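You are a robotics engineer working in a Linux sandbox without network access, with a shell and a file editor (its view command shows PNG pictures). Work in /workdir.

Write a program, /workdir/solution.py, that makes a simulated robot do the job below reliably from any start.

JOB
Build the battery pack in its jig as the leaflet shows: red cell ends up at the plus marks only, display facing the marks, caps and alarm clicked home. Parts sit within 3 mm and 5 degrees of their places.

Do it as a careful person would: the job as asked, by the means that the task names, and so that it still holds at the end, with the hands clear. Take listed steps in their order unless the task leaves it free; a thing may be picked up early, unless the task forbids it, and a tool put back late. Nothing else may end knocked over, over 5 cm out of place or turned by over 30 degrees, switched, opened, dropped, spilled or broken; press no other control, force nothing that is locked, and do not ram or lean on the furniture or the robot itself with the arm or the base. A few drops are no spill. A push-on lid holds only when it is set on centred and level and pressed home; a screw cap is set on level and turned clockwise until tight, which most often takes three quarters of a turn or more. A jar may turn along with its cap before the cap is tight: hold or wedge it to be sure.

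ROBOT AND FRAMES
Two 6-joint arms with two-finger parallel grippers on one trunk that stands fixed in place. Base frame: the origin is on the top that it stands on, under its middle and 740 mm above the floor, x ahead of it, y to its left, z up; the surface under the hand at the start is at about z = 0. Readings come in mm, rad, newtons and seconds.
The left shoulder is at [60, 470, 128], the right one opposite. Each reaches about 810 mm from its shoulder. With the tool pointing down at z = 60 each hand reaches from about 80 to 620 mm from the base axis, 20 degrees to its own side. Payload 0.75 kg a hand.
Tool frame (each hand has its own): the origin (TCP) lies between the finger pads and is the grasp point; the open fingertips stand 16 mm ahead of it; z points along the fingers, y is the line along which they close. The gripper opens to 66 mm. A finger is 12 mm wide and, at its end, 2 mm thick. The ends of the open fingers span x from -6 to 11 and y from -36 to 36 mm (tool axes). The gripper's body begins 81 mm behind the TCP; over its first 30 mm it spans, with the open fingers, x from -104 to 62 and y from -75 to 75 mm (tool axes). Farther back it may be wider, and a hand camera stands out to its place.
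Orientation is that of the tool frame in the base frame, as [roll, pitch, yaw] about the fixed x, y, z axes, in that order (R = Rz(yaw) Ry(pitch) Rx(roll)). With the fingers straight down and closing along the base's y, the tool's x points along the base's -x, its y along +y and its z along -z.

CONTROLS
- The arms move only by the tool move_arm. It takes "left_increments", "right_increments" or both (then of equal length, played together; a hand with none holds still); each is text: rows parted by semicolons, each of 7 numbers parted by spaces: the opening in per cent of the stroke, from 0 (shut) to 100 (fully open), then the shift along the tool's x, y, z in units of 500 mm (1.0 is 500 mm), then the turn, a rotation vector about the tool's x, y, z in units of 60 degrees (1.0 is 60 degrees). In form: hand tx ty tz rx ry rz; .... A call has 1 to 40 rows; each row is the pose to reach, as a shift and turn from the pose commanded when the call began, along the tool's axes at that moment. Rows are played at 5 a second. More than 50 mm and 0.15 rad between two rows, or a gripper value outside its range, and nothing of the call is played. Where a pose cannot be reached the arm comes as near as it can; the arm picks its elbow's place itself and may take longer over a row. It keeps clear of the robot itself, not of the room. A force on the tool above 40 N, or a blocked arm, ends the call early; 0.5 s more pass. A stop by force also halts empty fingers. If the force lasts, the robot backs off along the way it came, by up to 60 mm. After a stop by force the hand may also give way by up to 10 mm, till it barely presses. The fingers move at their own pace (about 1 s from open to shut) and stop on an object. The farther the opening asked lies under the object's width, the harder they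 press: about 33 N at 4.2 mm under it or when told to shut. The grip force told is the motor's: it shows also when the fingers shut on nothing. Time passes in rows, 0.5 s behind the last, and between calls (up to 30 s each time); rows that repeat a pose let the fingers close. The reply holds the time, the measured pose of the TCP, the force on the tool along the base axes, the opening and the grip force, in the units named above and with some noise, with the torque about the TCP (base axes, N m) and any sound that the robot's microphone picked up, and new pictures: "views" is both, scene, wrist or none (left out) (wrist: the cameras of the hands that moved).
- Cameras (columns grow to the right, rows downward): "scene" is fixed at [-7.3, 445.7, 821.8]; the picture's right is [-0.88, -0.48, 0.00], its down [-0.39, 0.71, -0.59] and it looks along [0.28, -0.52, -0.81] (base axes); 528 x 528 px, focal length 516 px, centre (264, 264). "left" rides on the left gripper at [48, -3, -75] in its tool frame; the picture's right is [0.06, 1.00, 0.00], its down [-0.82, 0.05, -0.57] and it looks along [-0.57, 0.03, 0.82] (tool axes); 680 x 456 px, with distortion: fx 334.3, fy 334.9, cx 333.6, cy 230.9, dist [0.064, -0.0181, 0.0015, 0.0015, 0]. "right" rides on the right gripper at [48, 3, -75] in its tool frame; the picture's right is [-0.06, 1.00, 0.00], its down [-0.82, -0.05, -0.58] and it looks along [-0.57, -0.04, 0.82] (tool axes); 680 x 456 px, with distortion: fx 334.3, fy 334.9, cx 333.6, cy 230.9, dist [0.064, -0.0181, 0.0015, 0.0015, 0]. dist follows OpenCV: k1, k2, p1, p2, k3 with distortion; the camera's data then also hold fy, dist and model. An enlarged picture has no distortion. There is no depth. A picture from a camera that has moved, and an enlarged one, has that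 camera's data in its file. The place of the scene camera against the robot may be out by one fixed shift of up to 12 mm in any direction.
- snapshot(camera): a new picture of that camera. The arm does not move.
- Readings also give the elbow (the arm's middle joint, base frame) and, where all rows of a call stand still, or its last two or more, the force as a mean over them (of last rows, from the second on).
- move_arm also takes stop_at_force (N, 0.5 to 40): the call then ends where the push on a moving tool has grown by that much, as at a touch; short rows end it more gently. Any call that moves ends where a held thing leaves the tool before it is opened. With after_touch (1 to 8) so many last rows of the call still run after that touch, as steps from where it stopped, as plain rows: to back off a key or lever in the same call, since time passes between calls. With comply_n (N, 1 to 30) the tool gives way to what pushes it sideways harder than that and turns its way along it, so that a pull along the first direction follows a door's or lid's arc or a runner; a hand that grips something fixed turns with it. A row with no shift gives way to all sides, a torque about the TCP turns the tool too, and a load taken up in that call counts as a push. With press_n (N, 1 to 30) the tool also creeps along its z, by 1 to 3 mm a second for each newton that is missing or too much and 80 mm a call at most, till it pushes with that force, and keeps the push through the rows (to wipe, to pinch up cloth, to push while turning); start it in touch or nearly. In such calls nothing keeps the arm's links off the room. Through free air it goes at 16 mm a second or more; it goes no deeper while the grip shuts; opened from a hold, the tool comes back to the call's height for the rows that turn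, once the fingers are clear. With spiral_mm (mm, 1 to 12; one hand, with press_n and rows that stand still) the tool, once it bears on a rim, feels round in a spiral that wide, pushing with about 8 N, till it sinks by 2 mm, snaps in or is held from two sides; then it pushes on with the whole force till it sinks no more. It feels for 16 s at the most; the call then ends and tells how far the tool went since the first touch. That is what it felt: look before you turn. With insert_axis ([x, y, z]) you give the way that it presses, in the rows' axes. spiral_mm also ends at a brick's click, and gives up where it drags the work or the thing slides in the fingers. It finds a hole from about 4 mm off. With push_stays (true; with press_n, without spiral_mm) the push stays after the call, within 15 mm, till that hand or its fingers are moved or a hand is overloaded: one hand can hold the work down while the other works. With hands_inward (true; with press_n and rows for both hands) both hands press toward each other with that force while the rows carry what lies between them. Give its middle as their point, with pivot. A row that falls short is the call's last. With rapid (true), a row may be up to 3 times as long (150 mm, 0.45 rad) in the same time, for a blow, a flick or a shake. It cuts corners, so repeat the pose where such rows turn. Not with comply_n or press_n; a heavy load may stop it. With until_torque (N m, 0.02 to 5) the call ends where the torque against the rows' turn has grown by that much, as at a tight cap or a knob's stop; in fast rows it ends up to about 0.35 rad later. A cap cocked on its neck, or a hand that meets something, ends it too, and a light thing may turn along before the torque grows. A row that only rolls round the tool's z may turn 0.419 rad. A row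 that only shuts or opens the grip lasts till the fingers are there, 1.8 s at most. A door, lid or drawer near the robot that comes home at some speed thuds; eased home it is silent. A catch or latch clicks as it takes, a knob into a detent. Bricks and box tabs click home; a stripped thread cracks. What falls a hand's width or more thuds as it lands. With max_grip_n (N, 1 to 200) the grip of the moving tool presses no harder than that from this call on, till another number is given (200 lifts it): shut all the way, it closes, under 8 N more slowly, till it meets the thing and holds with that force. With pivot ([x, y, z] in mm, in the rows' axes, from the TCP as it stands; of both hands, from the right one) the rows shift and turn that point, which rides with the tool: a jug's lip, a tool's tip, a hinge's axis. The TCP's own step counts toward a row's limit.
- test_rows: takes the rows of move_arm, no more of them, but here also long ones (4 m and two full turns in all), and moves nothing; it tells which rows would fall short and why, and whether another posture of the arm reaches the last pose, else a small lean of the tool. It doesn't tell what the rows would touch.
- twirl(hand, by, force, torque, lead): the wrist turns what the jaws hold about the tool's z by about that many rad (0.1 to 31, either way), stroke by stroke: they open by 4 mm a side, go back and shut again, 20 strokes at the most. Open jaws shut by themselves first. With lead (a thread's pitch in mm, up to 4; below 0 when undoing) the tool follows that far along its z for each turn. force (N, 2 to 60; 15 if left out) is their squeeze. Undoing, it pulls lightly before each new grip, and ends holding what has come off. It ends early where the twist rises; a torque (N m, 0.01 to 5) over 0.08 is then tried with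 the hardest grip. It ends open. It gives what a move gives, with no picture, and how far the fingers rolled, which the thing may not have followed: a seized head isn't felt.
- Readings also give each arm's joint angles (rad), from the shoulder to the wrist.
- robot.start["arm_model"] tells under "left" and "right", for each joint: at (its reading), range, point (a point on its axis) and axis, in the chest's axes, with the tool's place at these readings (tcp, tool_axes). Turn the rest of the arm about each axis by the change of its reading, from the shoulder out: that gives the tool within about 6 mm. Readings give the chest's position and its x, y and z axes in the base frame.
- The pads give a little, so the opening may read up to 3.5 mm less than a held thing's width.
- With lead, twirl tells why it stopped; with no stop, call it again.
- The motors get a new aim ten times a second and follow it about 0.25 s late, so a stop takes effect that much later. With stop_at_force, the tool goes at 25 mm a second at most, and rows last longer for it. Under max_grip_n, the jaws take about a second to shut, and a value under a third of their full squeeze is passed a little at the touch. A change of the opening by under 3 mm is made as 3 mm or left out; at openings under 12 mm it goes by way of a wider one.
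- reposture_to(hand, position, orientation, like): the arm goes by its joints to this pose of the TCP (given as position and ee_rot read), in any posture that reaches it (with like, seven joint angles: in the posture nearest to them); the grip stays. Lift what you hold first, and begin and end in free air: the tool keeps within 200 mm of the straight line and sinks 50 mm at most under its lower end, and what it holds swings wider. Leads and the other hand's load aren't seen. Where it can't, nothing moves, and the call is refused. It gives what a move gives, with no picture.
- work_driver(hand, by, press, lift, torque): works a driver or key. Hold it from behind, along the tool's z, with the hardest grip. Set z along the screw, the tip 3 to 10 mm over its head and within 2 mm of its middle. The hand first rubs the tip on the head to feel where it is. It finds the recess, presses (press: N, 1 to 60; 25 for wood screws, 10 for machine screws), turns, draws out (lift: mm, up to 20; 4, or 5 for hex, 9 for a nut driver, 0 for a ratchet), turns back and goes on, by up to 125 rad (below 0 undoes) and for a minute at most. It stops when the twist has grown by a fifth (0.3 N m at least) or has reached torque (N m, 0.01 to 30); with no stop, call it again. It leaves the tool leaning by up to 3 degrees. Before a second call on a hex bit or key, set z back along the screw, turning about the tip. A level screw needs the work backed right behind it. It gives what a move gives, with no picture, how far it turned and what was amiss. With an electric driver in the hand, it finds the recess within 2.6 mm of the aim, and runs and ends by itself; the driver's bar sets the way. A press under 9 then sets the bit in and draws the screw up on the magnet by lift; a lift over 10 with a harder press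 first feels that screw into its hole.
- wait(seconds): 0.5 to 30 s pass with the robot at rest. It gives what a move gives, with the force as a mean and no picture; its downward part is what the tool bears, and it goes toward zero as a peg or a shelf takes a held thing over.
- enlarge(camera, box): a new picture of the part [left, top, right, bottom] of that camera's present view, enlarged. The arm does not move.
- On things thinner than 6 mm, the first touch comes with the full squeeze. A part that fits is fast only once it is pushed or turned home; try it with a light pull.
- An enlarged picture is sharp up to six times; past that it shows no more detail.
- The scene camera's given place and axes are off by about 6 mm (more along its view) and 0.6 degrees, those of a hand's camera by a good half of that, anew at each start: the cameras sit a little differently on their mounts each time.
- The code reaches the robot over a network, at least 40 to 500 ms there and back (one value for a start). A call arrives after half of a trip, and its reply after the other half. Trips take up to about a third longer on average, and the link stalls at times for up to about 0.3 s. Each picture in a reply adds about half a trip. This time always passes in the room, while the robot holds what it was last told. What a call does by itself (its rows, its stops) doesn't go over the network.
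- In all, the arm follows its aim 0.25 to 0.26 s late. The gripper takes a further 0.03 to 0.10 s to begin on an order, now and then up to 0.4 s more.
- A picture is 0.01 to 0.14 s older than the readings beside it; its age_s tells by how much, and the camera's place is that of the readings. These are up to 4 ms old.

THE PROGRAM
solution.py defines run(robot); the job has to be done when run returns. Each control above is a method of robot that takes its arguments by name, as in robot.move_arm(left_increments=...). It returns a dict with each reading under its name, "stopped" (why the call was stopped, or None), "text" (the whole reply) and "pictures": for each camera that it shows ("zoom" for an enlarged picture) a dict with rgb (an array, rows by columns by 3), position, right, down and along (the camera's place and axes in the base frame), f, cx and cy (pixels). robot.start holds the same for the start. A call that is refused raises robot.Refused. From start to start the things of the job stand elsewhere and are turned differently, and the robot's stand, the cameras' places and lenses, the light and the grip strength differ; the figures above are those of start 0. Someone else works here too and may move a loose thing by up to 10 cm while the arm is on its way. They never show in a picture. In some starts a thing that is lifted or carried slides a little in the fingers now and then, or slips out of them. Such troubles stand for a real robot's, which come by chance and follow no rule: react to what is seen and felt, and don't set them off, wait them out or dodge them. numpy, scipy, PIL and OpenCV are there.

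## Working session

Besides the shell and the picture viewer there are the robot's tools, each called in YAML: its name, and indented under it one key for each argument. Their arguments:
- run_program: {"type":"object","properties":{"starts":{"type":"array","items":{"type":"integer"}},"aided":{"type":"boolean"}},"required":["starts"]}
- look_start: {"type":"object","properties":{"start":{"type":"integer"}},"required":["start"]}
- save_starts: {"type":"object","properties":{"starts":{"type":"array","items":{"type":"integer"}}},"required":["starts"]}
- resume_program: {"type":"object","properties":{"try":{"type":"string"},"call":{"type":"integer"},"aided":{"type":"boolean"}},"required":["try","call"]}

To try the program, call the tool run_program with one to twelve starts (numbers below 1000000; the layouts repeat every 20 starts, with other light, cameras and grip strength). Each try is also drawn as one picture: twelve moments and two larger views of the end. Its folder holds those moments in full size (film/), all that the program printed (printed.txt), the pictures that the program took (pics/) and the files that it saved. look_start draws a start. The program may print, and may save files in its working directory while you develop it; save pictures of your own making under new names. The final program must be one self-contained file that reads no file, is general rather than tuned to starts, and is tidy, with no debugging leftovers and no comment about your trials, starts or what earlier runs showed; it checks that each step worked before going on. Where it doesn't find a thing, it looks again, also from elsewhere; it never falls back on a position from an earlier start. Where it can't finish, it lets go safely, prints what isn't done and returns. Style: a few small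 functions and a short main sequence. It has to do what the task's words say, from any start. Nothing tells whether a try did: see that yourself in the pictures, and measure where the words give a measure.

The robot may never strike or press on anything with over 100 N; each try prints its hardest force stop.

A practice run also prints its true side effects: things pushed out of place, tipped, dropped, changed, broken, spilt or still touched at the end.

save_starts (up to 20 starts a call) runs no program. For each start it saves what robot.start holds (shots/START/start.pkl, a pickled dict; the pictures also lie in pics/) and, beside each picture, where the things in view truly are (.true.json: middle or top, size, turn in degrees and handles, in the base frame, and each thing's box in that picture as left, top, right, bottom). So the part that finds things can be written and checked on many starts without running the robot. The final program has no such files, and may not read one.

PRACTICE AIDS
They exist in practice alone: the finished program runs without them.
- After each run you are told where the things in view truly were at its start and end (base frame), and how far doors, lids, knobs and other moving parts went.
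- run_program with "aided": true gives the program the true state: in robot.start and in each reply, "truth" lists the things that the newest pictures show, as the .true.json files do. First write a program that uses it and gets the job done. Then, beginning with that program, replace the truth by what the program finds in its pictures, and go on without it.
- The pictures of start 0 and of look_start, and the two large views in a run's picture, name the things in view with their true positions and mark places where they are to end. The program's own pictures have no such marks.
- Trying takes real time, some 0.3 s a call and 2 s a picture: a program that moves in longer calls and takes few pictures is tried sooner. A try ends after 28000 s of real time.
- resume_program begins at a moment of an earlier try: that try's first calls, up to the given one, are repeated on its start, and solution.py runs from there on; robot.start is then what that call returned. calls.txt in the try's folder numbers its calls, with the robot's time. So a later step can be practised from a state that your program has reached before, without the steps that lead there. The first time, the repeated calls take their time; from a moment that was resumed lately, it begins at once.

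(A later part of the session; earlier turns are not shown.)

```bash
cd /workdir && cat src/f_arm.py src/g_bench.py
```

```text
# ---------------------------------------------------------------- the arms

SHOULDER = dict(left=(60, 470, 128), right=(60, -470, 128))
LINKS = ((0 * Z, Z), (0 * Z, Y), (60 * X + 300 * Z, Y), (300 * Z, Z), (0 * Z, Y), (0 * Z, Z))
WRIST = 199.7
FRICTION = np.array([0.12, 0.6, 0.4, 0.13, 0.25, 0.18])  # how far each joint trails its aim
STIFFNESS = np.radians([43, 265, 227, 10, 37, 10])  # N m per degree
TOUCH = 7.5  # the upward force, as read, that friction alone does not explain
# How far the readings may be from the truth: joint zeros, flex per N m, the arm's foot, the tool.
ERRORS = np.ravel([[2.5] * 6, [0.01, 0.4, 0.6, 1.5, 1.5, 0.01], [12, 12, 3, 0.3, 0.3, 1.5], [3, 3, 3, 0.7, 0.7, 0.7]])
UNMODELLED = np.diag(np.square([1.0, 1.0, 1.0, 0.25, 0.25, 0.2]))


def chain(q):
    """The tool's pose from the shoulder, and each joint's place and axis."""
    at, places, axes = np.eye(4), [], []
    for k, (shift, axis) in enumerate(LINKS):
        at = at @ pose(shift) @ turn(axis, q[..., k])
        places.append(at[..., :3, 3])
        axes.append(at[..., :3, :3] @ axis)
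    return at @ pose(WRIST * Z), np.stack(places, -2), np.stack(axes, -2)


def unchain(tool):
    """The joint angles for a tool pose from the shoulder; a stretched arm where it is too far."""
    wrist = tool[..., :3, 3] - WRIST * tool[..., :3, 2]
    upper, kink, fore = norm(LINKS[2][0]), np.radians(angle(LINKS[2][0], Z)), norm(LINKS[3][0])
    bend = np.arccos(np.clip(((wrist ** 2).sum(-1) - upper ** 2 - fore ** 2) / (2 * upper * fore), -1, 1))
    lean = np.radians(angle(wrist, Z)) - np.arctan2(fore * np.sin(bend), upper + fore * np.cos(bend)) - kink
    waist, lean, bend = np.degrees([np.arctan2(wrist[..., 1], wrist[..., 0]), lean, bend + kink])
    m = turn(Y, -lean - bend) @ turn(Z, -waist) @ tool
    hand = np.degrees([np.arctan2(m[..., 1, 2], m[..., 0, 2]), np.arccos(np.clip(m[..., 2, 2], -1, 1)),
                       np.arctan2(m[..., 2, 1], -m[..., 2, 0])])
    return np.stack([waist, lean, bend, *hand], -1)


def levers(q, point):
    """Torque at each joint per newton of upward force at a point of the hand."""
    tool, places, axes = chain(q)
    return np.cross(axes, (tool @ pose(point))[..., None, :3, 3] - places)[..., 2] / 1000


def weight(q):
    return -7.4 * levers(q, -120 * Z)


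def strain(q):
    """How awkward a posture is: near a joint's stop, stretched, or with a straight wrist."""
    easy = np.array([[-150, -80, 62, -70, 50, -140], [150, 55, 150, 70, 108, 140]])
    worst = np.array([[-170, -100, 36, -130, 18, -168], [170, 67, 172, 130, 121, 168]])
    return (20 * np.maximum((q[..., None, :] - easy) / (worst - easy), 0) ** 4).sum((-1, -2))


class Arm:
    """One arm: what it reads, where it truly is, and how to get it somewhere."""

    def __init__(self, robot, side):
        self.robot, self.side, self.foot = robot, side, pose(SHOULDER[side])
        self.errors, self.spread, self.sightings = 0 * ERRORS, np.diag(ERRORS ** 2), []
        self.held, self.local = None, np.eye(4)
        self.note(robot.start)
        self.aim, self.opening, self.sag = self.q, 66.0, np.zeros(6)
        self.stated_mount = inv(self.read) @ stated_pose(robot.start["pictures"][side])
        self.mount = true_mount([robot.start["pictures"][side]], self.stated_mount, self.width)[0]

    def note(self, reply):
        turned = Rotation.from_euler("xyz", reply[self.side + "_ee_rot"]).as_matrix()
        self.read, self.width = pose(reply[self.side + "_position"], turned), reply[self.side + "_gripper_width"]
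        self.q, self.force = unchain(inv(self.foot) @ self.read), np.array(reply[self.side + "_wrist_force"])
        self.reply = reply

    def model(self, q, errors=None):
        """The true pose of the tool at these joint readings."""
        zero, flex, foot, tool = np.split(self.errors if errors is None else errors, 4, axis=-1)
        return self.foot @ step(foot) @ chain(q + zero + flex * weight(q))[0] @ step(tool) @ self.local

    @property
    def tool(self):
        return self.model(self.q)

    def joints(self, tool):
        """The joint readings at which the tool truly has this pose."""
        zero, flex, foot, offset = np.split(self.errors, 4)
        q = plain = unchain(inv(self.foot @ step(foot)) @ tool @ inv(step(offset) @ self.local)) - zero
        for _ in range(2):
            q = plain - flex * weight(q)
        return q

    def misses(self, q, cameras):
        """How far these camera poses are from the model's, and how that changes with the model's errors."""
        nudged = self.errors + 0.01 * np.eye(len(ERRORS) + 1, len(ERRORS), -1)
        miss = unstep(inv(cameras) @ self.model(q, nudged[:, None]) @ self.mount)
        return miss[0], np.moveaxis(miss[1:] - miss[0], 0, -1) / 0.01

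    def learn(self, camera, info):
        """Refits the model with one more sighting of where the camera truly is. What is left over holds locally."""
        self.sightings.append((self.q, camera, info @ inv(np.eye(6) + UNMODELLED @ info)))
        q, cameras, trust = map(np.array, zip(*self.sightings))
        self.local = np.eye(4)
        for robust in (0, 0, 1, 1):
            miss, slope = self.misses(q, cameras)
            held = trust / (1 + robust * np.einsum("ni,nij,nj->n", miss, trust, miss) / 20)[:, None, None]
            pull = slope.swapaxes(1, 2) @ held
            self.spread = inv((pull @ slope).sum(0) + np.diag(ERRORS ** -2.0))
            self.errors = self.errors - self.spread @ ((pull @ miss[..., None]).sum(0)[:, 0] + self.errors / ERRORS ** 2)
        self.local = self.mount @ step(-UNMODELLED @ trust[-1] @ self.misses(q, cameras)[0][-1]) @ inv(self.mount)

    def doubt(self):
        """The covariance of the camera's pose, in its own axes."""
        slope = self.misses(self.q[None], self.tool @ self.mount)[1][0]
        return slope @ self.spread @ slope.T + UNMODELLED

    def play(self, aims, pace=45.0, **options):
        """Sends joint aims as rows of at most pace mm."""
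        rows = []
        for a, b in zip([self.aim, *aims], aims):
            shift, spin = norm(unstep(inv(chain(a)[0]) @ chain(b)[0]).reshape(2, 3), axis=1)
            n = int(max(shift / pace, spin / 6.0, np.abs(b - a).max() / 6.0)) + 1
            rows += list(np.linspace(a, b, n + 1)[1:])
        for first in range(0, len(rows), 18):
            part = np.array(rows[first:first + 18])
            moves = unstep(inv(chain(self.aim)[0]) @ chain(part)[0]) / np.repeat([500, 60], 3)
            text = "; ".join(" ".join(f"{v:.5f}" for v in (min(self.opening / 0.66, 100), *move)) for move in moves)
            self.note(self.robot.move_arm(**{self.side + "_increments": text}, **options))
            self.aim = self.q if self.reply["stopped"] else part[-1]
            TRACE(self)
            if self.reply["stopped"]:
                raise Trouble(f"the {self.side} arm was stopped ({self.reply['stopped']})")

    def follow(self, path, pace=45.0):
        """Moves through these joint readings, aiming ahead by what friction and sag take off."""
        if min(q[2] for q in path) < 27:
            raise Trouble("the place is out of reach")
        aims, lead = [], np.clip(self.aim + self.sag - self.q, -FRICTION, FRICTION)
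        for move, q in zip(np.diff([self.q, *path], axis=0), path):
            lead = np.clip(lead + 4 * move, -FRICTION, FRICTION)
            aims.append(q - self.sag + lead)
        self.play(aims, pace)
        moved = (np.abs(lead) >= FRICTION) & (np.ptp([*path], axis=0) > 3)
        self.sag = np.clip(self.sag + 0.5 * moved * (self.q - path[-1]), -1, 1)

    def line(self, tool, pace=8.0):
        """Moves the tool straight to a pose."""
        here = self.tool
        move = unstep(inv(here) @ tool)
        parts = np.linspace(0, 1, int(norm(move) / (0.8 * pace)) + 3)[1:, None]
        self.follow(self.joints(here @ step(parts * move)), pace)

    def plumb(self, tool, point=TIP * Z, entry=0.0, firm=TOUCH, within=0.5):
        """Goes straight up or down to a pose in short steps, steering a point of the hand along the plumb line.

        The steps are shortest near both ends and entry mm above the pose. What bars the way is pushed
        straight down with up to firm newtons, or till it clicks. Gives the height that is left.
        """
        goal, steered = apply(tool, point), np.zeros(2)
        first = left = apply(self.tool, point)[2] - goal[2]
        self.line(pose((first - np.clip(first, -3, 3)) * Z) @ tool)
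        for _ in range(150):
            here, before = apply(self.tool, point), left
            left = here[2] - goal[2]
            barred = self.force[2] > TOUCH and before - left < 0.5 and first > 0
            STEP(self, here - goal, unstep(self.tool @ inv(tool))[3:], barred)
            if left * np.sign(first) < within or self.clicked or norm(self.force) > 35 or barred and self.force[2] > firm:
                break
            if barred:
                change = -2.0 * levers(self.q, point) / STIFFNESS
            else:
                stride = np.clip(min(abs(left), abs(left - entry), abs(left - first) + 5) / 3, max(1, within), 8)
                play = np.repeat([0.8 * (0 < left < entry - 1), 0.2], 3)
                miss = np.r_[goal - here, unstep(tool @ inv(self.tool))[3:]]
                move = np.clip(0.7 * (miss - np.clip(miss, -play, play)), -1.5, 1.5) * (1, 1, 1, 0.4, 0.4, 0.4)
                move[2] = -np.sign(first) * (0.4 if 0 < left - entry < 5 and norm(miss[:2]) > 1.3 else stride)
                change = np.diff(self.joints(np.array([np.eye(4), pose(here) @ step(move) @ pose(-here)]) @ self.tool), axis=0)[0]
                steered += move[:2]
            if norm(steered) > 25:
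                raise Trouble(f"the {self.side} hand is caught on something")
            self.play([self.aim + change / 2, self.aim + change])
        return left

    @property
    def clicked(self):
        return "click" in self.reply["text"].lower()

    def relax(self):
        """Stops pushing, and stays in place."""
        self.play([self.q - self.sag] * 2, 6)

    def grip(self, width):
        self.opening = width
        self.play([self.aim] * 3)

    def view(self, picture):
        tool = self.tool
        view = View(picture, tool @ self.mount @ inv(self.read @ self.stated_mount) @ stated_pose(picture))
        hide_fingers(view, tool, self.width)
        return view

    def look(self):
        self.play([self.aim], views="wrist")
        return self.view(self.reply["pictures"][self.side])

    def zoom(self, points):
        """An enlarged view that holds these points, as far as the camera has them in sight."""
        plain = self.robot.start["pictures"][self.side]
        size = np.array(plain["rgb"].shape[1::-1])
        local = apply(inv(self.tool @ self.mount), points)
        pixels = np.clip((plain["cx"], plain["cy"]) + plain["f"] * local[:, :2] / np.maximum(local[:, 2:], 1), 0, size)
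        half = size * np.clip((np.ptp(pixels, axis=0) / size).max() * 0.55, 1 / 10, 0.49)
        middle = np.clip((pixels.min(0) + pixels.max(0)) / 2, half, size - half)
        box = [int(v) for v in (*(middle - half), *(middle + half))]
        return self.view(self.robot.enlarge(camera=self.side, box=box)["pictures"]["zoom"])


# ---------------------------------------------------------------- the bench as a map of heights

GRID = np.stack(np.meshgrid(np.arange(-100, 760, 2.0), np.arange(-640, 640, 2.0), [0], indexing="ij"), -1)[:, :, 0]


def spot(points):
    """The map's indices under these points."""
    index = np.clip((points[..., :2] - GRID[0, 0, :2]) / 2 + 0.5, 0, np.array(GRID.shape[:2]) - 1).astype(int)
    return index[..., 0], index[..., 1]


def widen(image, mm):
    return cv2.dilate(image, cv2.getStructuringElement(cv2.MORPH_ELLIPSE, (2 * (mm // 2) + 1,) * 2))


def relief(bodies):
    top = np.zeros(GRID.shape[:2], np.float32)
    for shape, at in bodies:
        i, j = spot(apply(at, shape.corners))
        patch = np.s_[i.min():i.max() + 1, j.min():j.max() + 1]
        eye = at[:3, 3] + 1e6 * Z
        far = shape.cast(apply(inv(at), eye), unit(GRID[patch].reshape(-1, 3) - eye) @ at[:3, :3])[0]
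        top[patch] = np.maximum(top[patch], eye[2] - far.reshape(top[patch].shape))
    return top


class Bench:
    """All that is known: both arms, the board, the parts, and where other things stand."""

    def __init__(self, robot):
        self.robot, self.arms = robot, [Arm(robot, side) for side in SHOULDER]
        self.board, self.parts, self.clutter = None, [], relief([(STAND, np.eye(4))])

    def bodies(self, *but):
        known = [(part.kind.shape, part.at) for part in self.parts if part not in but]
        return known if BOARD in but else known + [(BOARD, self.board)]

    def heights(self, *but):
        return np.maximum(self.clutter, relief(self.bodies(*but)))


def clearances(heights):
    """The heights as fingertips, fingers, palm and forearm have to keep them."""
    return np.array([widen(heights, side) + above for side, above in ((2, 0.7), (6, 4), (18, 8), (40, 25))])


def hand_cost(arm, tools, opening, clear):
    """How unwise each tool pose is, for the joints and for what the arm would come near."""
    points, grade = hand_points(opening)
    q = arm.joints(tools)
    cost = strain(q)
    good = cost < 60
    points = apply(tools[good], points)
    under = spot(points)
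    touch, near = ((clear[(grade + k, *under)] - points[..., 2]).max(1) for k in (0, 1))
    elbow, wrist = (chain(q[good])[1][:, 2:4] + arm.foot[:3, 3]).swapaxes(0, 1)
    forearm = np.linspace(elbow, wrist, 8, axis=1)
    touch = np.maximum(touch, (clear[3][spot(forearm)] + 20 - forearm[..., 2]).max(1))
    cost[good] += 15 * np.sqrt(np.maximum(touch, 0)) + 0.25 * np.clip(near, 0, 16)
    return np.where(good, cost, 1e3)


def parking(arm):
    return arm.foot @ turn(Z, -15 * np.sign(arm.foot[1, 3])) @ pose((230, 0, 110)) @ turn(Y, 180)


def park(bench, *arms):
    for arm in arms:
        if norm(arm.tool[:3, 3] - parking(arm)[:3, 3]) > 60:
            carry(bench, arm, parking(arm))


def travel(bench, arm, tool):
    """Parks the other arm and takes this one's tool to a pose, or as near above it as is safe."""
    park(bench, *(other for other in bench.arms if other is not arm))
    carry(bench, arm, tool)


def carry(bench, arm, tool):
    """Takes the tool towards a pose by its joints, keeping above whatever is in the way."""
    ends = np.array([arm.q, arm.joints(tool)])
    tools = arm.model(np.linspace(*ends, int(np.ptp(ends, axis=0).max() / 2.5) + 2))
    points = hand_points(max(arm.width, arm.opening))[0]
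    if arm.held:
        points = np.r_[points, apply(arm.held.place, arm.held.kind.skin[0])]
    points = apply(tools, points)
    rise = (np.maximum(widen(bench.heights(arm.held), 24), 72)[spot(points)] + 20 - points[..., 2]).max(1)
    rise = maximum_filter1d(np.clip(rise, 0, 150), 5)
    first, rise = rise[0], np.maximum(rise, gaussian_filter1d(rise, 2))
    path = arm.joints(pose(rise[:, None] * Z) @ tools)
    path[:, 2] = np.maximum(path[:, 2], 28)
    if first > 8:
        arm.plumb(pose(min(first, 45) * Z) @ arm.tool, within=4)
        arm.line(arm.model(path[0]), 15)
    arm.follow([*path[2:-1:2], path[-1]])


def vantage(bench, arm, point, distance, wish):
    """A tool pose near the wished turn from which the camera has a clear view of the point, and its cost."""
    yaw, lean, tip = np.meshgrid(np.arange(-180, 180, 15), np.arange(-45, 46, 15), np.arange(-30, 31, 15))
    turns = (wish @ turn(Z, yaw) @ turn(Y, lean) @ turn(X, tip)).reshape(-1, 4, 4)
    turns = turns[angle(turns[:, :3, 2], -Z) < 50]
    tools = pose(point) @ turns @ pose(-arm.mount[:3, 3] - distance * apply(turn(Y, -18), Z))
    heights = bench.heights()
    sight = point + np.linspace(22, distance, 60)[:, None] * unit((tools @ arm.mount)[:, None, :3, 3] - point)
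    cost = hand_cost(arm, tools, 66, clearances(np.maximum(heights, 45) + 15))
    cost += 20 * (widen(heights, 6)[spot(sight)] > sight[..., 2]).any(1)
    cost += (norm(unstep(inv(wish) @ turns)[:, 3:], axis=1) / 25) ** 2
    return tools[cost.argmin()], cost.min()
```

```bash
cd /workdir && cat src/d_fit.py src/e_hand.py src/h_see.py
```

```text
# ---------------------------------------------------------------- pictures and fitting

def stated_pose(picture):
    axes = np.array([picture[k] for k in ("right", "down", "along")]).T
    return pose(picture["position"], Rotation.from_matrix(axes).as_matrix())


class View:
    """A picture without distortion, and the pose of the camera that took it."""

    def __init__(self, picture, at=None):
        self.rgb, self.f = picture["rgb"], picture["f"]
        self.centre = np.array([picture["cx"], picture["cy"]]) - 0.5
        if "dist" in picture:
            lens = np.array([[self.f, 0, self.centre[0]], [0, picture["fy"], self.centre[1]], [0, 0, 1]])
            plain = np.array([[self.f, 0, self.centre[0]], [0, self.f, self.centre[1]], [0, 0, 1]])
            self.rgb = cv2.undistort(self.rgb, lens, np.array(picture["dist"], float), None, plain)
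        self.pose = stated_pose(picture) if at is None else at
        self.soft = cv2.GaussianBlur(np.float32(self.rgb), (0, 0), 0.7)
        self.open = (self.rgb.max(2) > 0).astype(np.uint8)
        self.open[:3] = self.open[-3:] = self.open[:, :3] = self.open[:, -3:] = 0

    @property
    def eye(self):
        return self.pose[:3, 3]

    def project(self, points):
        p = apply(inv(self.pose), points)
        return self.centre + self.f * p[..., :2] / np.maximum(p[..., 2:], 1)

    def rays(self, pixels):
        flat = (np.asarray(pixels, float) - self.centre) / self.f
        return unit(np.concatenate([flat, np.ones_like(flat[..., :1])], -1) @ self.pose[:3, :3].T)

    def on_level(self, pixels, z):
        ray = self.rays(pixels)
        return self.eye + ray * (z - self.eye[2]) / np.minimum(ray[..., 2:], -0.05)

    def shows(self, pixels):
        return sample(self.open, pixels, cv2.INTER_NEAREST) > 0


def sample(image, pixels, mode=cv2.INTER_LINEAR):
    grid = np.float32(pixels) if pixels.ndim == 3 else np.float32(pixels)[:, None]
    if not grid.size:
        return np.zeros(pixels.shape[:-1] + image.shape[2:], image.dtype)
    out = cv2.remap(image, grid, None, mode)
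    return out if pixels.ndim == 3 else out[:, 0]


def trace(bodies, eye, rays):
    """Range and paint of what each ray meets first, among the bodies and the table."""
    far = np.where(rays[:, 2] < 0, -eye[2] / np.minimum(rays[:, 2], -1e-9), np.inf)
    paint = np.full(len(rays), HUE["wood"])
    for shape, at in bodies:
        reach, hue = shape.cast(apply(inv(at), eye), rays @ at[:3, :3])
        paint = np.where(reach < far, hue, paint)
        far = np.minimum(far, reach)
    return far, paint


def visible_edges(view, shape, at, others):
    """Edge points of a body that a view should show: place, pixel, normal and the paints on both sides."""
    corner, point, along = shape.edges_from(apply(inv(at), view.eye))
    corner, point, along = apply(at, corner), apply(at, point), along @ at[:3, :3].T
    pixel = view.project(corner)
    run = view.project(corner + 0.1 * along) - pixel
    reach = np.linalg.norm(corner - view.eye, axis=1)
    keep = np.flatnonzero(view.shows(pixel) & (np.linalg.norm(run, axis=1) * reach > 0.03 * view.f))
    bodies = [(shape, at)] + list(others)
    keep = keep[trace(bodies, view.eye, unit(corner[keep] - view.eye))[0] > reach[keep] - 0.5]
    point, pixel, normal, scale = point[keep], pixel[keep], unit(run[keep, ::-1] * (1, -1)), view.f / reach[keep]
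    beside = np.concatenate([pixel + k * normal for k in (-3, -1, 1, 3)])
    paint = trace(bodies, view.eye, view.rays(beside))[1].reshape(4, -1).T
    keep = (paint[:, 0] == paint[:, 1]) & (paint[:, 2] == paint[:, 3]) & ((paint[:, 1] != paint[:, 2]) | (scale > 2.5))
    return point[keep], view.project(point[keep]), normal[keep], paint[keep, 1:3]


def edge_response(view, pixel, normal, paints, span):
    """At every pixel step along each edge's normal: the gradient, and how like that edge it looks."""
    line = pixel[:, None] + np.arange(-span - 1, span + 2)[None, :, None] * normal[:, None]
    across = (normal[:, ::-1] * (1, -1))[:, None]
    profile = sum(sample(view.soft, line + k * across) for k in (-1.3, 0, 1.3)) / 3
    slope = tones(profile[:, 2:]) - tones(profile[:, :-2])
    wanted = TONES[paints[:, 1]] - TONES[paints[:, 0]]
    agree = np.clip(1.5 * (unit(slope) * unit(wanted)[:, None]).sum(2), 0, 1)
    agree = np.where(paints[:, :1] != paints[:, 1:], agree, 0.5)
    power, free = (slope ** 2).sum(2), sample(view.open, line, cv2.INTER_NEAREST)
    like = agree * power / (power + 0.07 ** 2) * free[:, 2:] * free[:, :-2]
    return np.linalg.norm(profile[:, 2:] - profile[:, :-2], axis=2), like


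def edge_rows(view, point, normal, frame):
    """Pixels that each edge point moves along its normal per mm and degree that the frame moves."""
    local = apply(inv(view.pose), point)
    towards = np.c_[normal, -(normal * local[:, :2]).sum(1) / local[:, 2]] * (view.f / local[:, 2:])
    towards = towards @ view.pose[:3, :3].T @ frame[:3, :3]
    return np.c_[towards, np.radians(np.cross(apply(inv(frame), point), towards))]


def nearest_peaks(strength, like, guess, width):
    """For each edge point the best gradient peak near the guess: its offset and its worth."""
    span = strength.shape[1] // 2
    left, mid, right = strength[:, :-2], strength[:, 1:-1], strength[:, 2:]
    peak = (mid >= left) & (mid > right)
    where = np.arange(1 - span, span) + 0.5 * (right - left) / np.maximum(2 * mid - left - right, 1e-6) * peak
    worth = peak * like[:, 1:-1] * np.exp(-0.5 * ((where - guess[:, None]) / width) ** 2)
    best = np.arange(len(mid)), worth.argmax(1)
    return where[best], worth[best]


def coarse_shift(rows, response, spread):
    """The pose change, searched from many draws of the prior, under which most edge points fall on edges."""
    rarity = ((rows @ np.linalg.inv(rows.T @ rows + np.linalg.inv(spread))) * rows).sum(1)
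    pick = RNG.choice(len(rows), 400, p=rarity / rarity.sum())
    rows, response, span = rows[pick], np.pad(response[pick], ((0, 0), (1, 1))), response.shape[1] // 2 + 1
    prior, offsets = np.linalg.inv(spread), np.arange(-span, span + 1)
    outer = (rows[:, :, None] * rows[:, None]).reshape(-1, 36)
    tries = (RNG.normal(size=(1500, 6)) * RNG.uniform(0, 1.4, (1500, 1))) @ np.linalg.cholesky(spread).T
    for blur, keep in zip(np.geomspace(max(span / 12, 1.5), 1.0, 5), (120, 60, 30, 15, 8)):
        mass = gaussian_filter1d(response, blur, axis=1, mode="constant")
        centre = gaussian_filter1d(response * offsets, blur, axis=1, mode="constant") / (mass + 1e-6)
        mass[:, [0, -1]] = 0
        for _ in range(4):
            index = np.arange(len(rows)), np.clip(np.rint(tries @ rows.T) + span, 0, 2 * span).astype(int)
            trust = mass[index] * blur
            best = np.argsort(0.002 * ((tries @ prior) * tries).sum(1) - np.sqrt(trust + 0.05).mean(1))[:keep]
            trust = trust[best] * 100 / len(rows) / blur ** 2
            pull = (trust * centre[index[0], index[1][best]]) @ rows
            tries = np.linalg.solve((trust @ outer).reshape(-1, 6, 6) + prior, pull[..., None])[..., 0]
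    return tries[0]


def fit(shape, at, views, sigma, others=(), frame=None, coarse=True, edges=visible_edges):
    """Moves a body till its edges lie on those in the views.

    sigma is how unsure its pose is (mm and degrees, along and about the axes of frame).
    Returns the pose, the share of its edges that was found, and what the views tell of the pose.
    """
    frame = at if frame is None else frame
    spread = np.diag(np.square(sigma, dtype=float)) if np.ndim(sigma) == 1 else sigma
    prior, total = np.linalg.inv(spread), np.zeros(6)
    share, info = 0.0, np.zeros((6, 6))
    for wide in ((True, False, False) if coarse else (False, False)):
        now = frame @ step(total) @ inv(frame) @ at
        seen = [(view, *edges(view, shape, now, others)) for view in views]
        seen = [s for s in seen if len(s[1]) > 3]
        if sum(len(s[1]) for s in seen) < 12:
            return at, 0.0, np.zeros((6, 6))
        rows = np.concatenate([edge_rows(s[0], s[1], s[3], frame @ pose(total[:3])) for s in seen])
        span = int(np.clip(2.5 * np.sqrt(((rows @ spread) * rows).sum(1)).mean() + 4, 8, 90)) if wide else 7
        strength, like = map(np.concatenate, zip(*(edge_response(s[0], *s[2:], span) for s in seen)))
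        change = np.zeros(6)
        if wide:
            change = coarse_shift(rows, like ** 2, spread)
        for width in (3, 2.2, 1.6, 1.2, 1.2):
            where, worth = nearest_peaks(strength, like, rows @ change, width)
            trust = worth / max(1.0, worth.sum() / 40) / 0.6 ** 2
            info = (rows.T * trust) @ rows
            change = np.linalg.solve(info + prior, (rows.T * trust) @ where - prior @ total)
        total = unstep(pose(total[:3]) @ step(change) @ step(np.r_[0, 0, 0, total[3:]]))
        share = worth.sum() / sum(np.where(s[4][:, 0] == s[4][:, 1], 0.5, 1.0).sum() for s in seen)
    return frame @ step(total) @ inv(frame) @ at, share, info


# ---------------------------------------------------------------- the hand (tool axes)

TIP = 16.0
# Sections of a finger: z, its x from and to, and its inner and outer face beyond half the opening.
FINGER = np.array([[TIP, -5.1, 5.1, 0.8, 2.1], [-18.7, -18.5, 11.8, 4.6, 16.7],
                   [-38.7, -26.3, 21.0, 6.8, 26.0], [-50, -30, 31, 7, 29], [-72, -24, 24, 7, 29]])
# The rest of the hand as boxes: rail, camera, mount and wrist.
PALM = [((-24, -78, -102), (30, 78, -73)), ((30, -12, -95), (64, 12, -68)),
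        ((-106, -32, -135), (-40, 32, -92)), ((-38, -42, -235), (38, 42, -100))]


def finger_corners(opening, side, z):
    x0, x1, inner, outer = (np.interp(-z, -FINGER[:, 0], FINGER[:, k]) for k in range(1, 5))
    return np.array([(x, side * (opening / 2 + y), z) for x, y in ((x0, inner), (x1, inner), (x1, outer), (x0, outer))])


def hand_points(opening):
    """Points on the outside of the hand, and for each its grade: fingertip, finger or palm."""
    sections = [finger_corners(opening, side, z) for side in ENDS for z in (TIP, 10, 2, -8, -18, -28, -38, -50, -62)]
    points = [np.r_[corners, (corners[::2] + corners[1::2]) / 2] for corners in sections]
    for lo, hi in PALM:
        grid = np.array(np.meshgrid(*(np.linspace(a, b, int((b - a) / 28) + 2) for a, b in zip(lo, hi)))).reshape(3, -1).T
        points.append(grid[((grid == lo) | (grid == hi)).any(1)])
    points = np.concatenate(points)
    return points, np.digitize(-points[:, 2], [0, 65])


def hide_fingers(view, tool, opening):
    for side in ENDS:
        for near, far in zip(FINGER[:-1, 0], FINGER[1:, 0]):
            corners = np.r_[finger_corners(opening, side, near), finger_corners(opening, side, far)]
            outline = cv2.convexHull(np.int32(np.rint(view.project(apply(tool, corners)))))
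            cv2.fillConvexPoly(view.open, outline, 0)
            cv2.polylines(view.open, [outline], True, 0, int(view.f / 70))


def finger_edges(view, opening, tool, _others):
    """The outline of the fingertips, in the form that visible_edges gives."""
    found = []
    for side in ENDS:
        tip, root = finger_corners(opening, side, TIP), finger_corners(opening, side, -18.7)
        middle = view.project(apply(tool, np.r_[tip, root].mean(0)))
        for a, b in ((tip[0], tip[1]), (tip[0], root[0]), (tip[2], root[2])):
            point = apply(tool, a + np.linspace(0.1, 0.9, 12)[:, None] * (b - a))
            pixel = view.project(point)
            normal = unit(pixel[-1] - pixel[0])[::-1] * (1, -1)
            normal *= np.sign(normal @ (pixel[0] - middle))
            found.append((point, pixel, normal + 0 * pixel, np.tile([HUE["black"], HUE["silver"]], (12, 1))))
    return [np.concatenate(column) for column in zip(*found)]


def true_mount(pictures, mount, opening):
    """The camera's pose on the hand, from where its pictures show the fingers."""
    views = [View(picture, mount) for picture in pictures]
    tool = np.eye(4)
    for sigma in ([5, 5, 6, 0.3, 0.3, 0.3], [2, 2, 3, 0.2, 0.2, 0.2]):
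        tool, share, _ = fit(opening, tool, views, sigma, frame=mount, edges=finger_edges)
    return inv(tool) @ mount, share


# ---------------------------------------------------------------- finding the board

def table_tones(view, z=0.0):
    """The picture laid onto the map, and where on the map it shows anything."""
    pixels = view.project(GRID + z * Z)
    return tones(sample(view.soft, pixels)), view.shows(pixels)


def find_board(view):
    """The board's pose in a picture, and the share of its edges that was found."""
    tone, shown = table_tones(view, BOARD_TOP)
    green = shown & (tone[..., 0] < -0.14) & (tone[..., 1] < -0.02)
    evidence = np.float32(green - 0.5 * (shown & (tone[..., 0] > 0.05) & (tone[..., 1] < -0.12)))[::2, ::2]
    around = np.stack(np.mgrid[-80:81, -80:81, 0:1], -1)[:, :, 0] * 4.0
    found = []
    for yaw in range(0, 180, 3):
        inside = (np.abs(apply(turn(Z, -yaw), around)) <= BOARD.half[0] + Z).all(2)
        cover = cv2.filter2D(evidence, -1, np.float32(inside), borderType=cv2.BORDER_CONSTANT)
        found.append((cover.max(), yaw, GRID[::2, ::2].reshape(-1, 3)[cover.argmax()]))
    _, yaw, middle = max(found, key=lambda f: f[0])
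    fits = []
    for flip in (0, 180):
        at = pose(middle) @ turn(Z, yaw + flip) @ pose(-BOARD.mid[0] * X)
        for sigma in ([15, 15, 6, 0.5, 0.5, 3], [4, 4, 4, 0.4, 0.4, 1]):
            at, share, _ = fit(BOARD, at, [view], sigma)
        fits.append((pose(at[:3, 3] * (1, 1, 0)) @ turn(Z, np.degrees(np.arctan2(at[1, 0], at[0, 0]))), share))
    return max(fits, key=lambda f: f[1])


def sight_board(bench, arm):
    """Takes a picture, and learns from the board in it where the arm truly is."""
    arm.local = np.eye(4)
    view, doubt = arm.look(), arm.doubt()
    best = None, 0.0, None
    for wide in (1.5, 3, 12):
        at = fit(BOARD, bench.board, [view], wide * doubt, bench.bodies(BOARD), view.pose)[0]
        best = max(best, fit(BOARD, at, [view], 6 * UNMODELLED, bench.bodies(BOARD), view.pose), key=lambda f: f[1] - 0.03 * (f is not best))
        if best[1] > 0.45:
            break
    at, share, info = best
    DEBUG('  sight', arm.side, 'share %.2f' % share, unstep(inv(view.pose) @ bench.board @ inv(at) @ view.pose) if share else '', np.sqrt(np.diag(inv(info + inv(UNMODELLED)))) if share else '')
    if share > 0.33:
        arm.learn(bench.board @ inv(at) @ view.pose, info)
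        view.pose = arm.tool @ arm.mount
    return view


def survey(bench):
    """Pictures of the whole bench from both hands."""
    views = []
    for arm in bench.arms:
        side, taken = np.sign(arm.foot[1, 3]), []
        for x, y, yaw, lean in ((-10, 90, 0, 0), (-50, 60, -70, -15), (-110, 90, -160, 0),
                                (-150, 130, -20, 10), (-50, 190, 70, 0)):
            point = apply(bench.board, BOARD.mid[0]) + (x, side * y, 0)
            travel(bench, arm, vantage(bench, arm, point, 330, turn(Z, side * yaw) @ turn(Y, 180 + lean))[0])
            taken.append((sight_board(bench, arm), arm.q))
        arm.local = np.eye(4)
        for view, q in taken:
            view.pose = arm.model(q) @ arm.mount
            views.append(view)
    return views


def find_clutter(bench, views):
    """Heights to keep off: the robot's stand, and wherever the views show something wide instead of bare table."""
    board = widen(np.uint8(relief([(BOARD, bench.board)]) > 0), 10)
    bare, seen = 0, 0
    for view in views:
        tone, shown = table_tones(view)
        wood = shown & (widen(board, 90) > board) & (norm(tone[..., :2] - TONES[HUE["wood"], :2], axis=2) < 0.15)
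        if wood.sum() > 500:
            red, blue, bright = np.moveaxis(tone - np.median(tone[wood], axis=0), 2, 0)
            off = np.abs(red - blue) + 0.5 * np.abs(red + blue) + 0.4 * np.maximum(-bright - 0.05, 0)
            bare, seen = bare + (shown & (off < 0.1)), seen + shown
    other = cv2.medianBlur(np.uint8((bare < 0.3 * seen) > board), 7)
    other = cv2.morphologyEx(other, cv2.MORPH_OPEN, widen(np.pad(np.uint8([[1]]), 11), 22))
    depth = 2 * cv2.distanceTransform(widen(other, 4), cv2.DIST_L2, 3)
    return np.maximum(np.minimum(12 * depth, np.clip(1.6 * depth, 90, 150)), relief([(STAND, np.eye(4))]))
```

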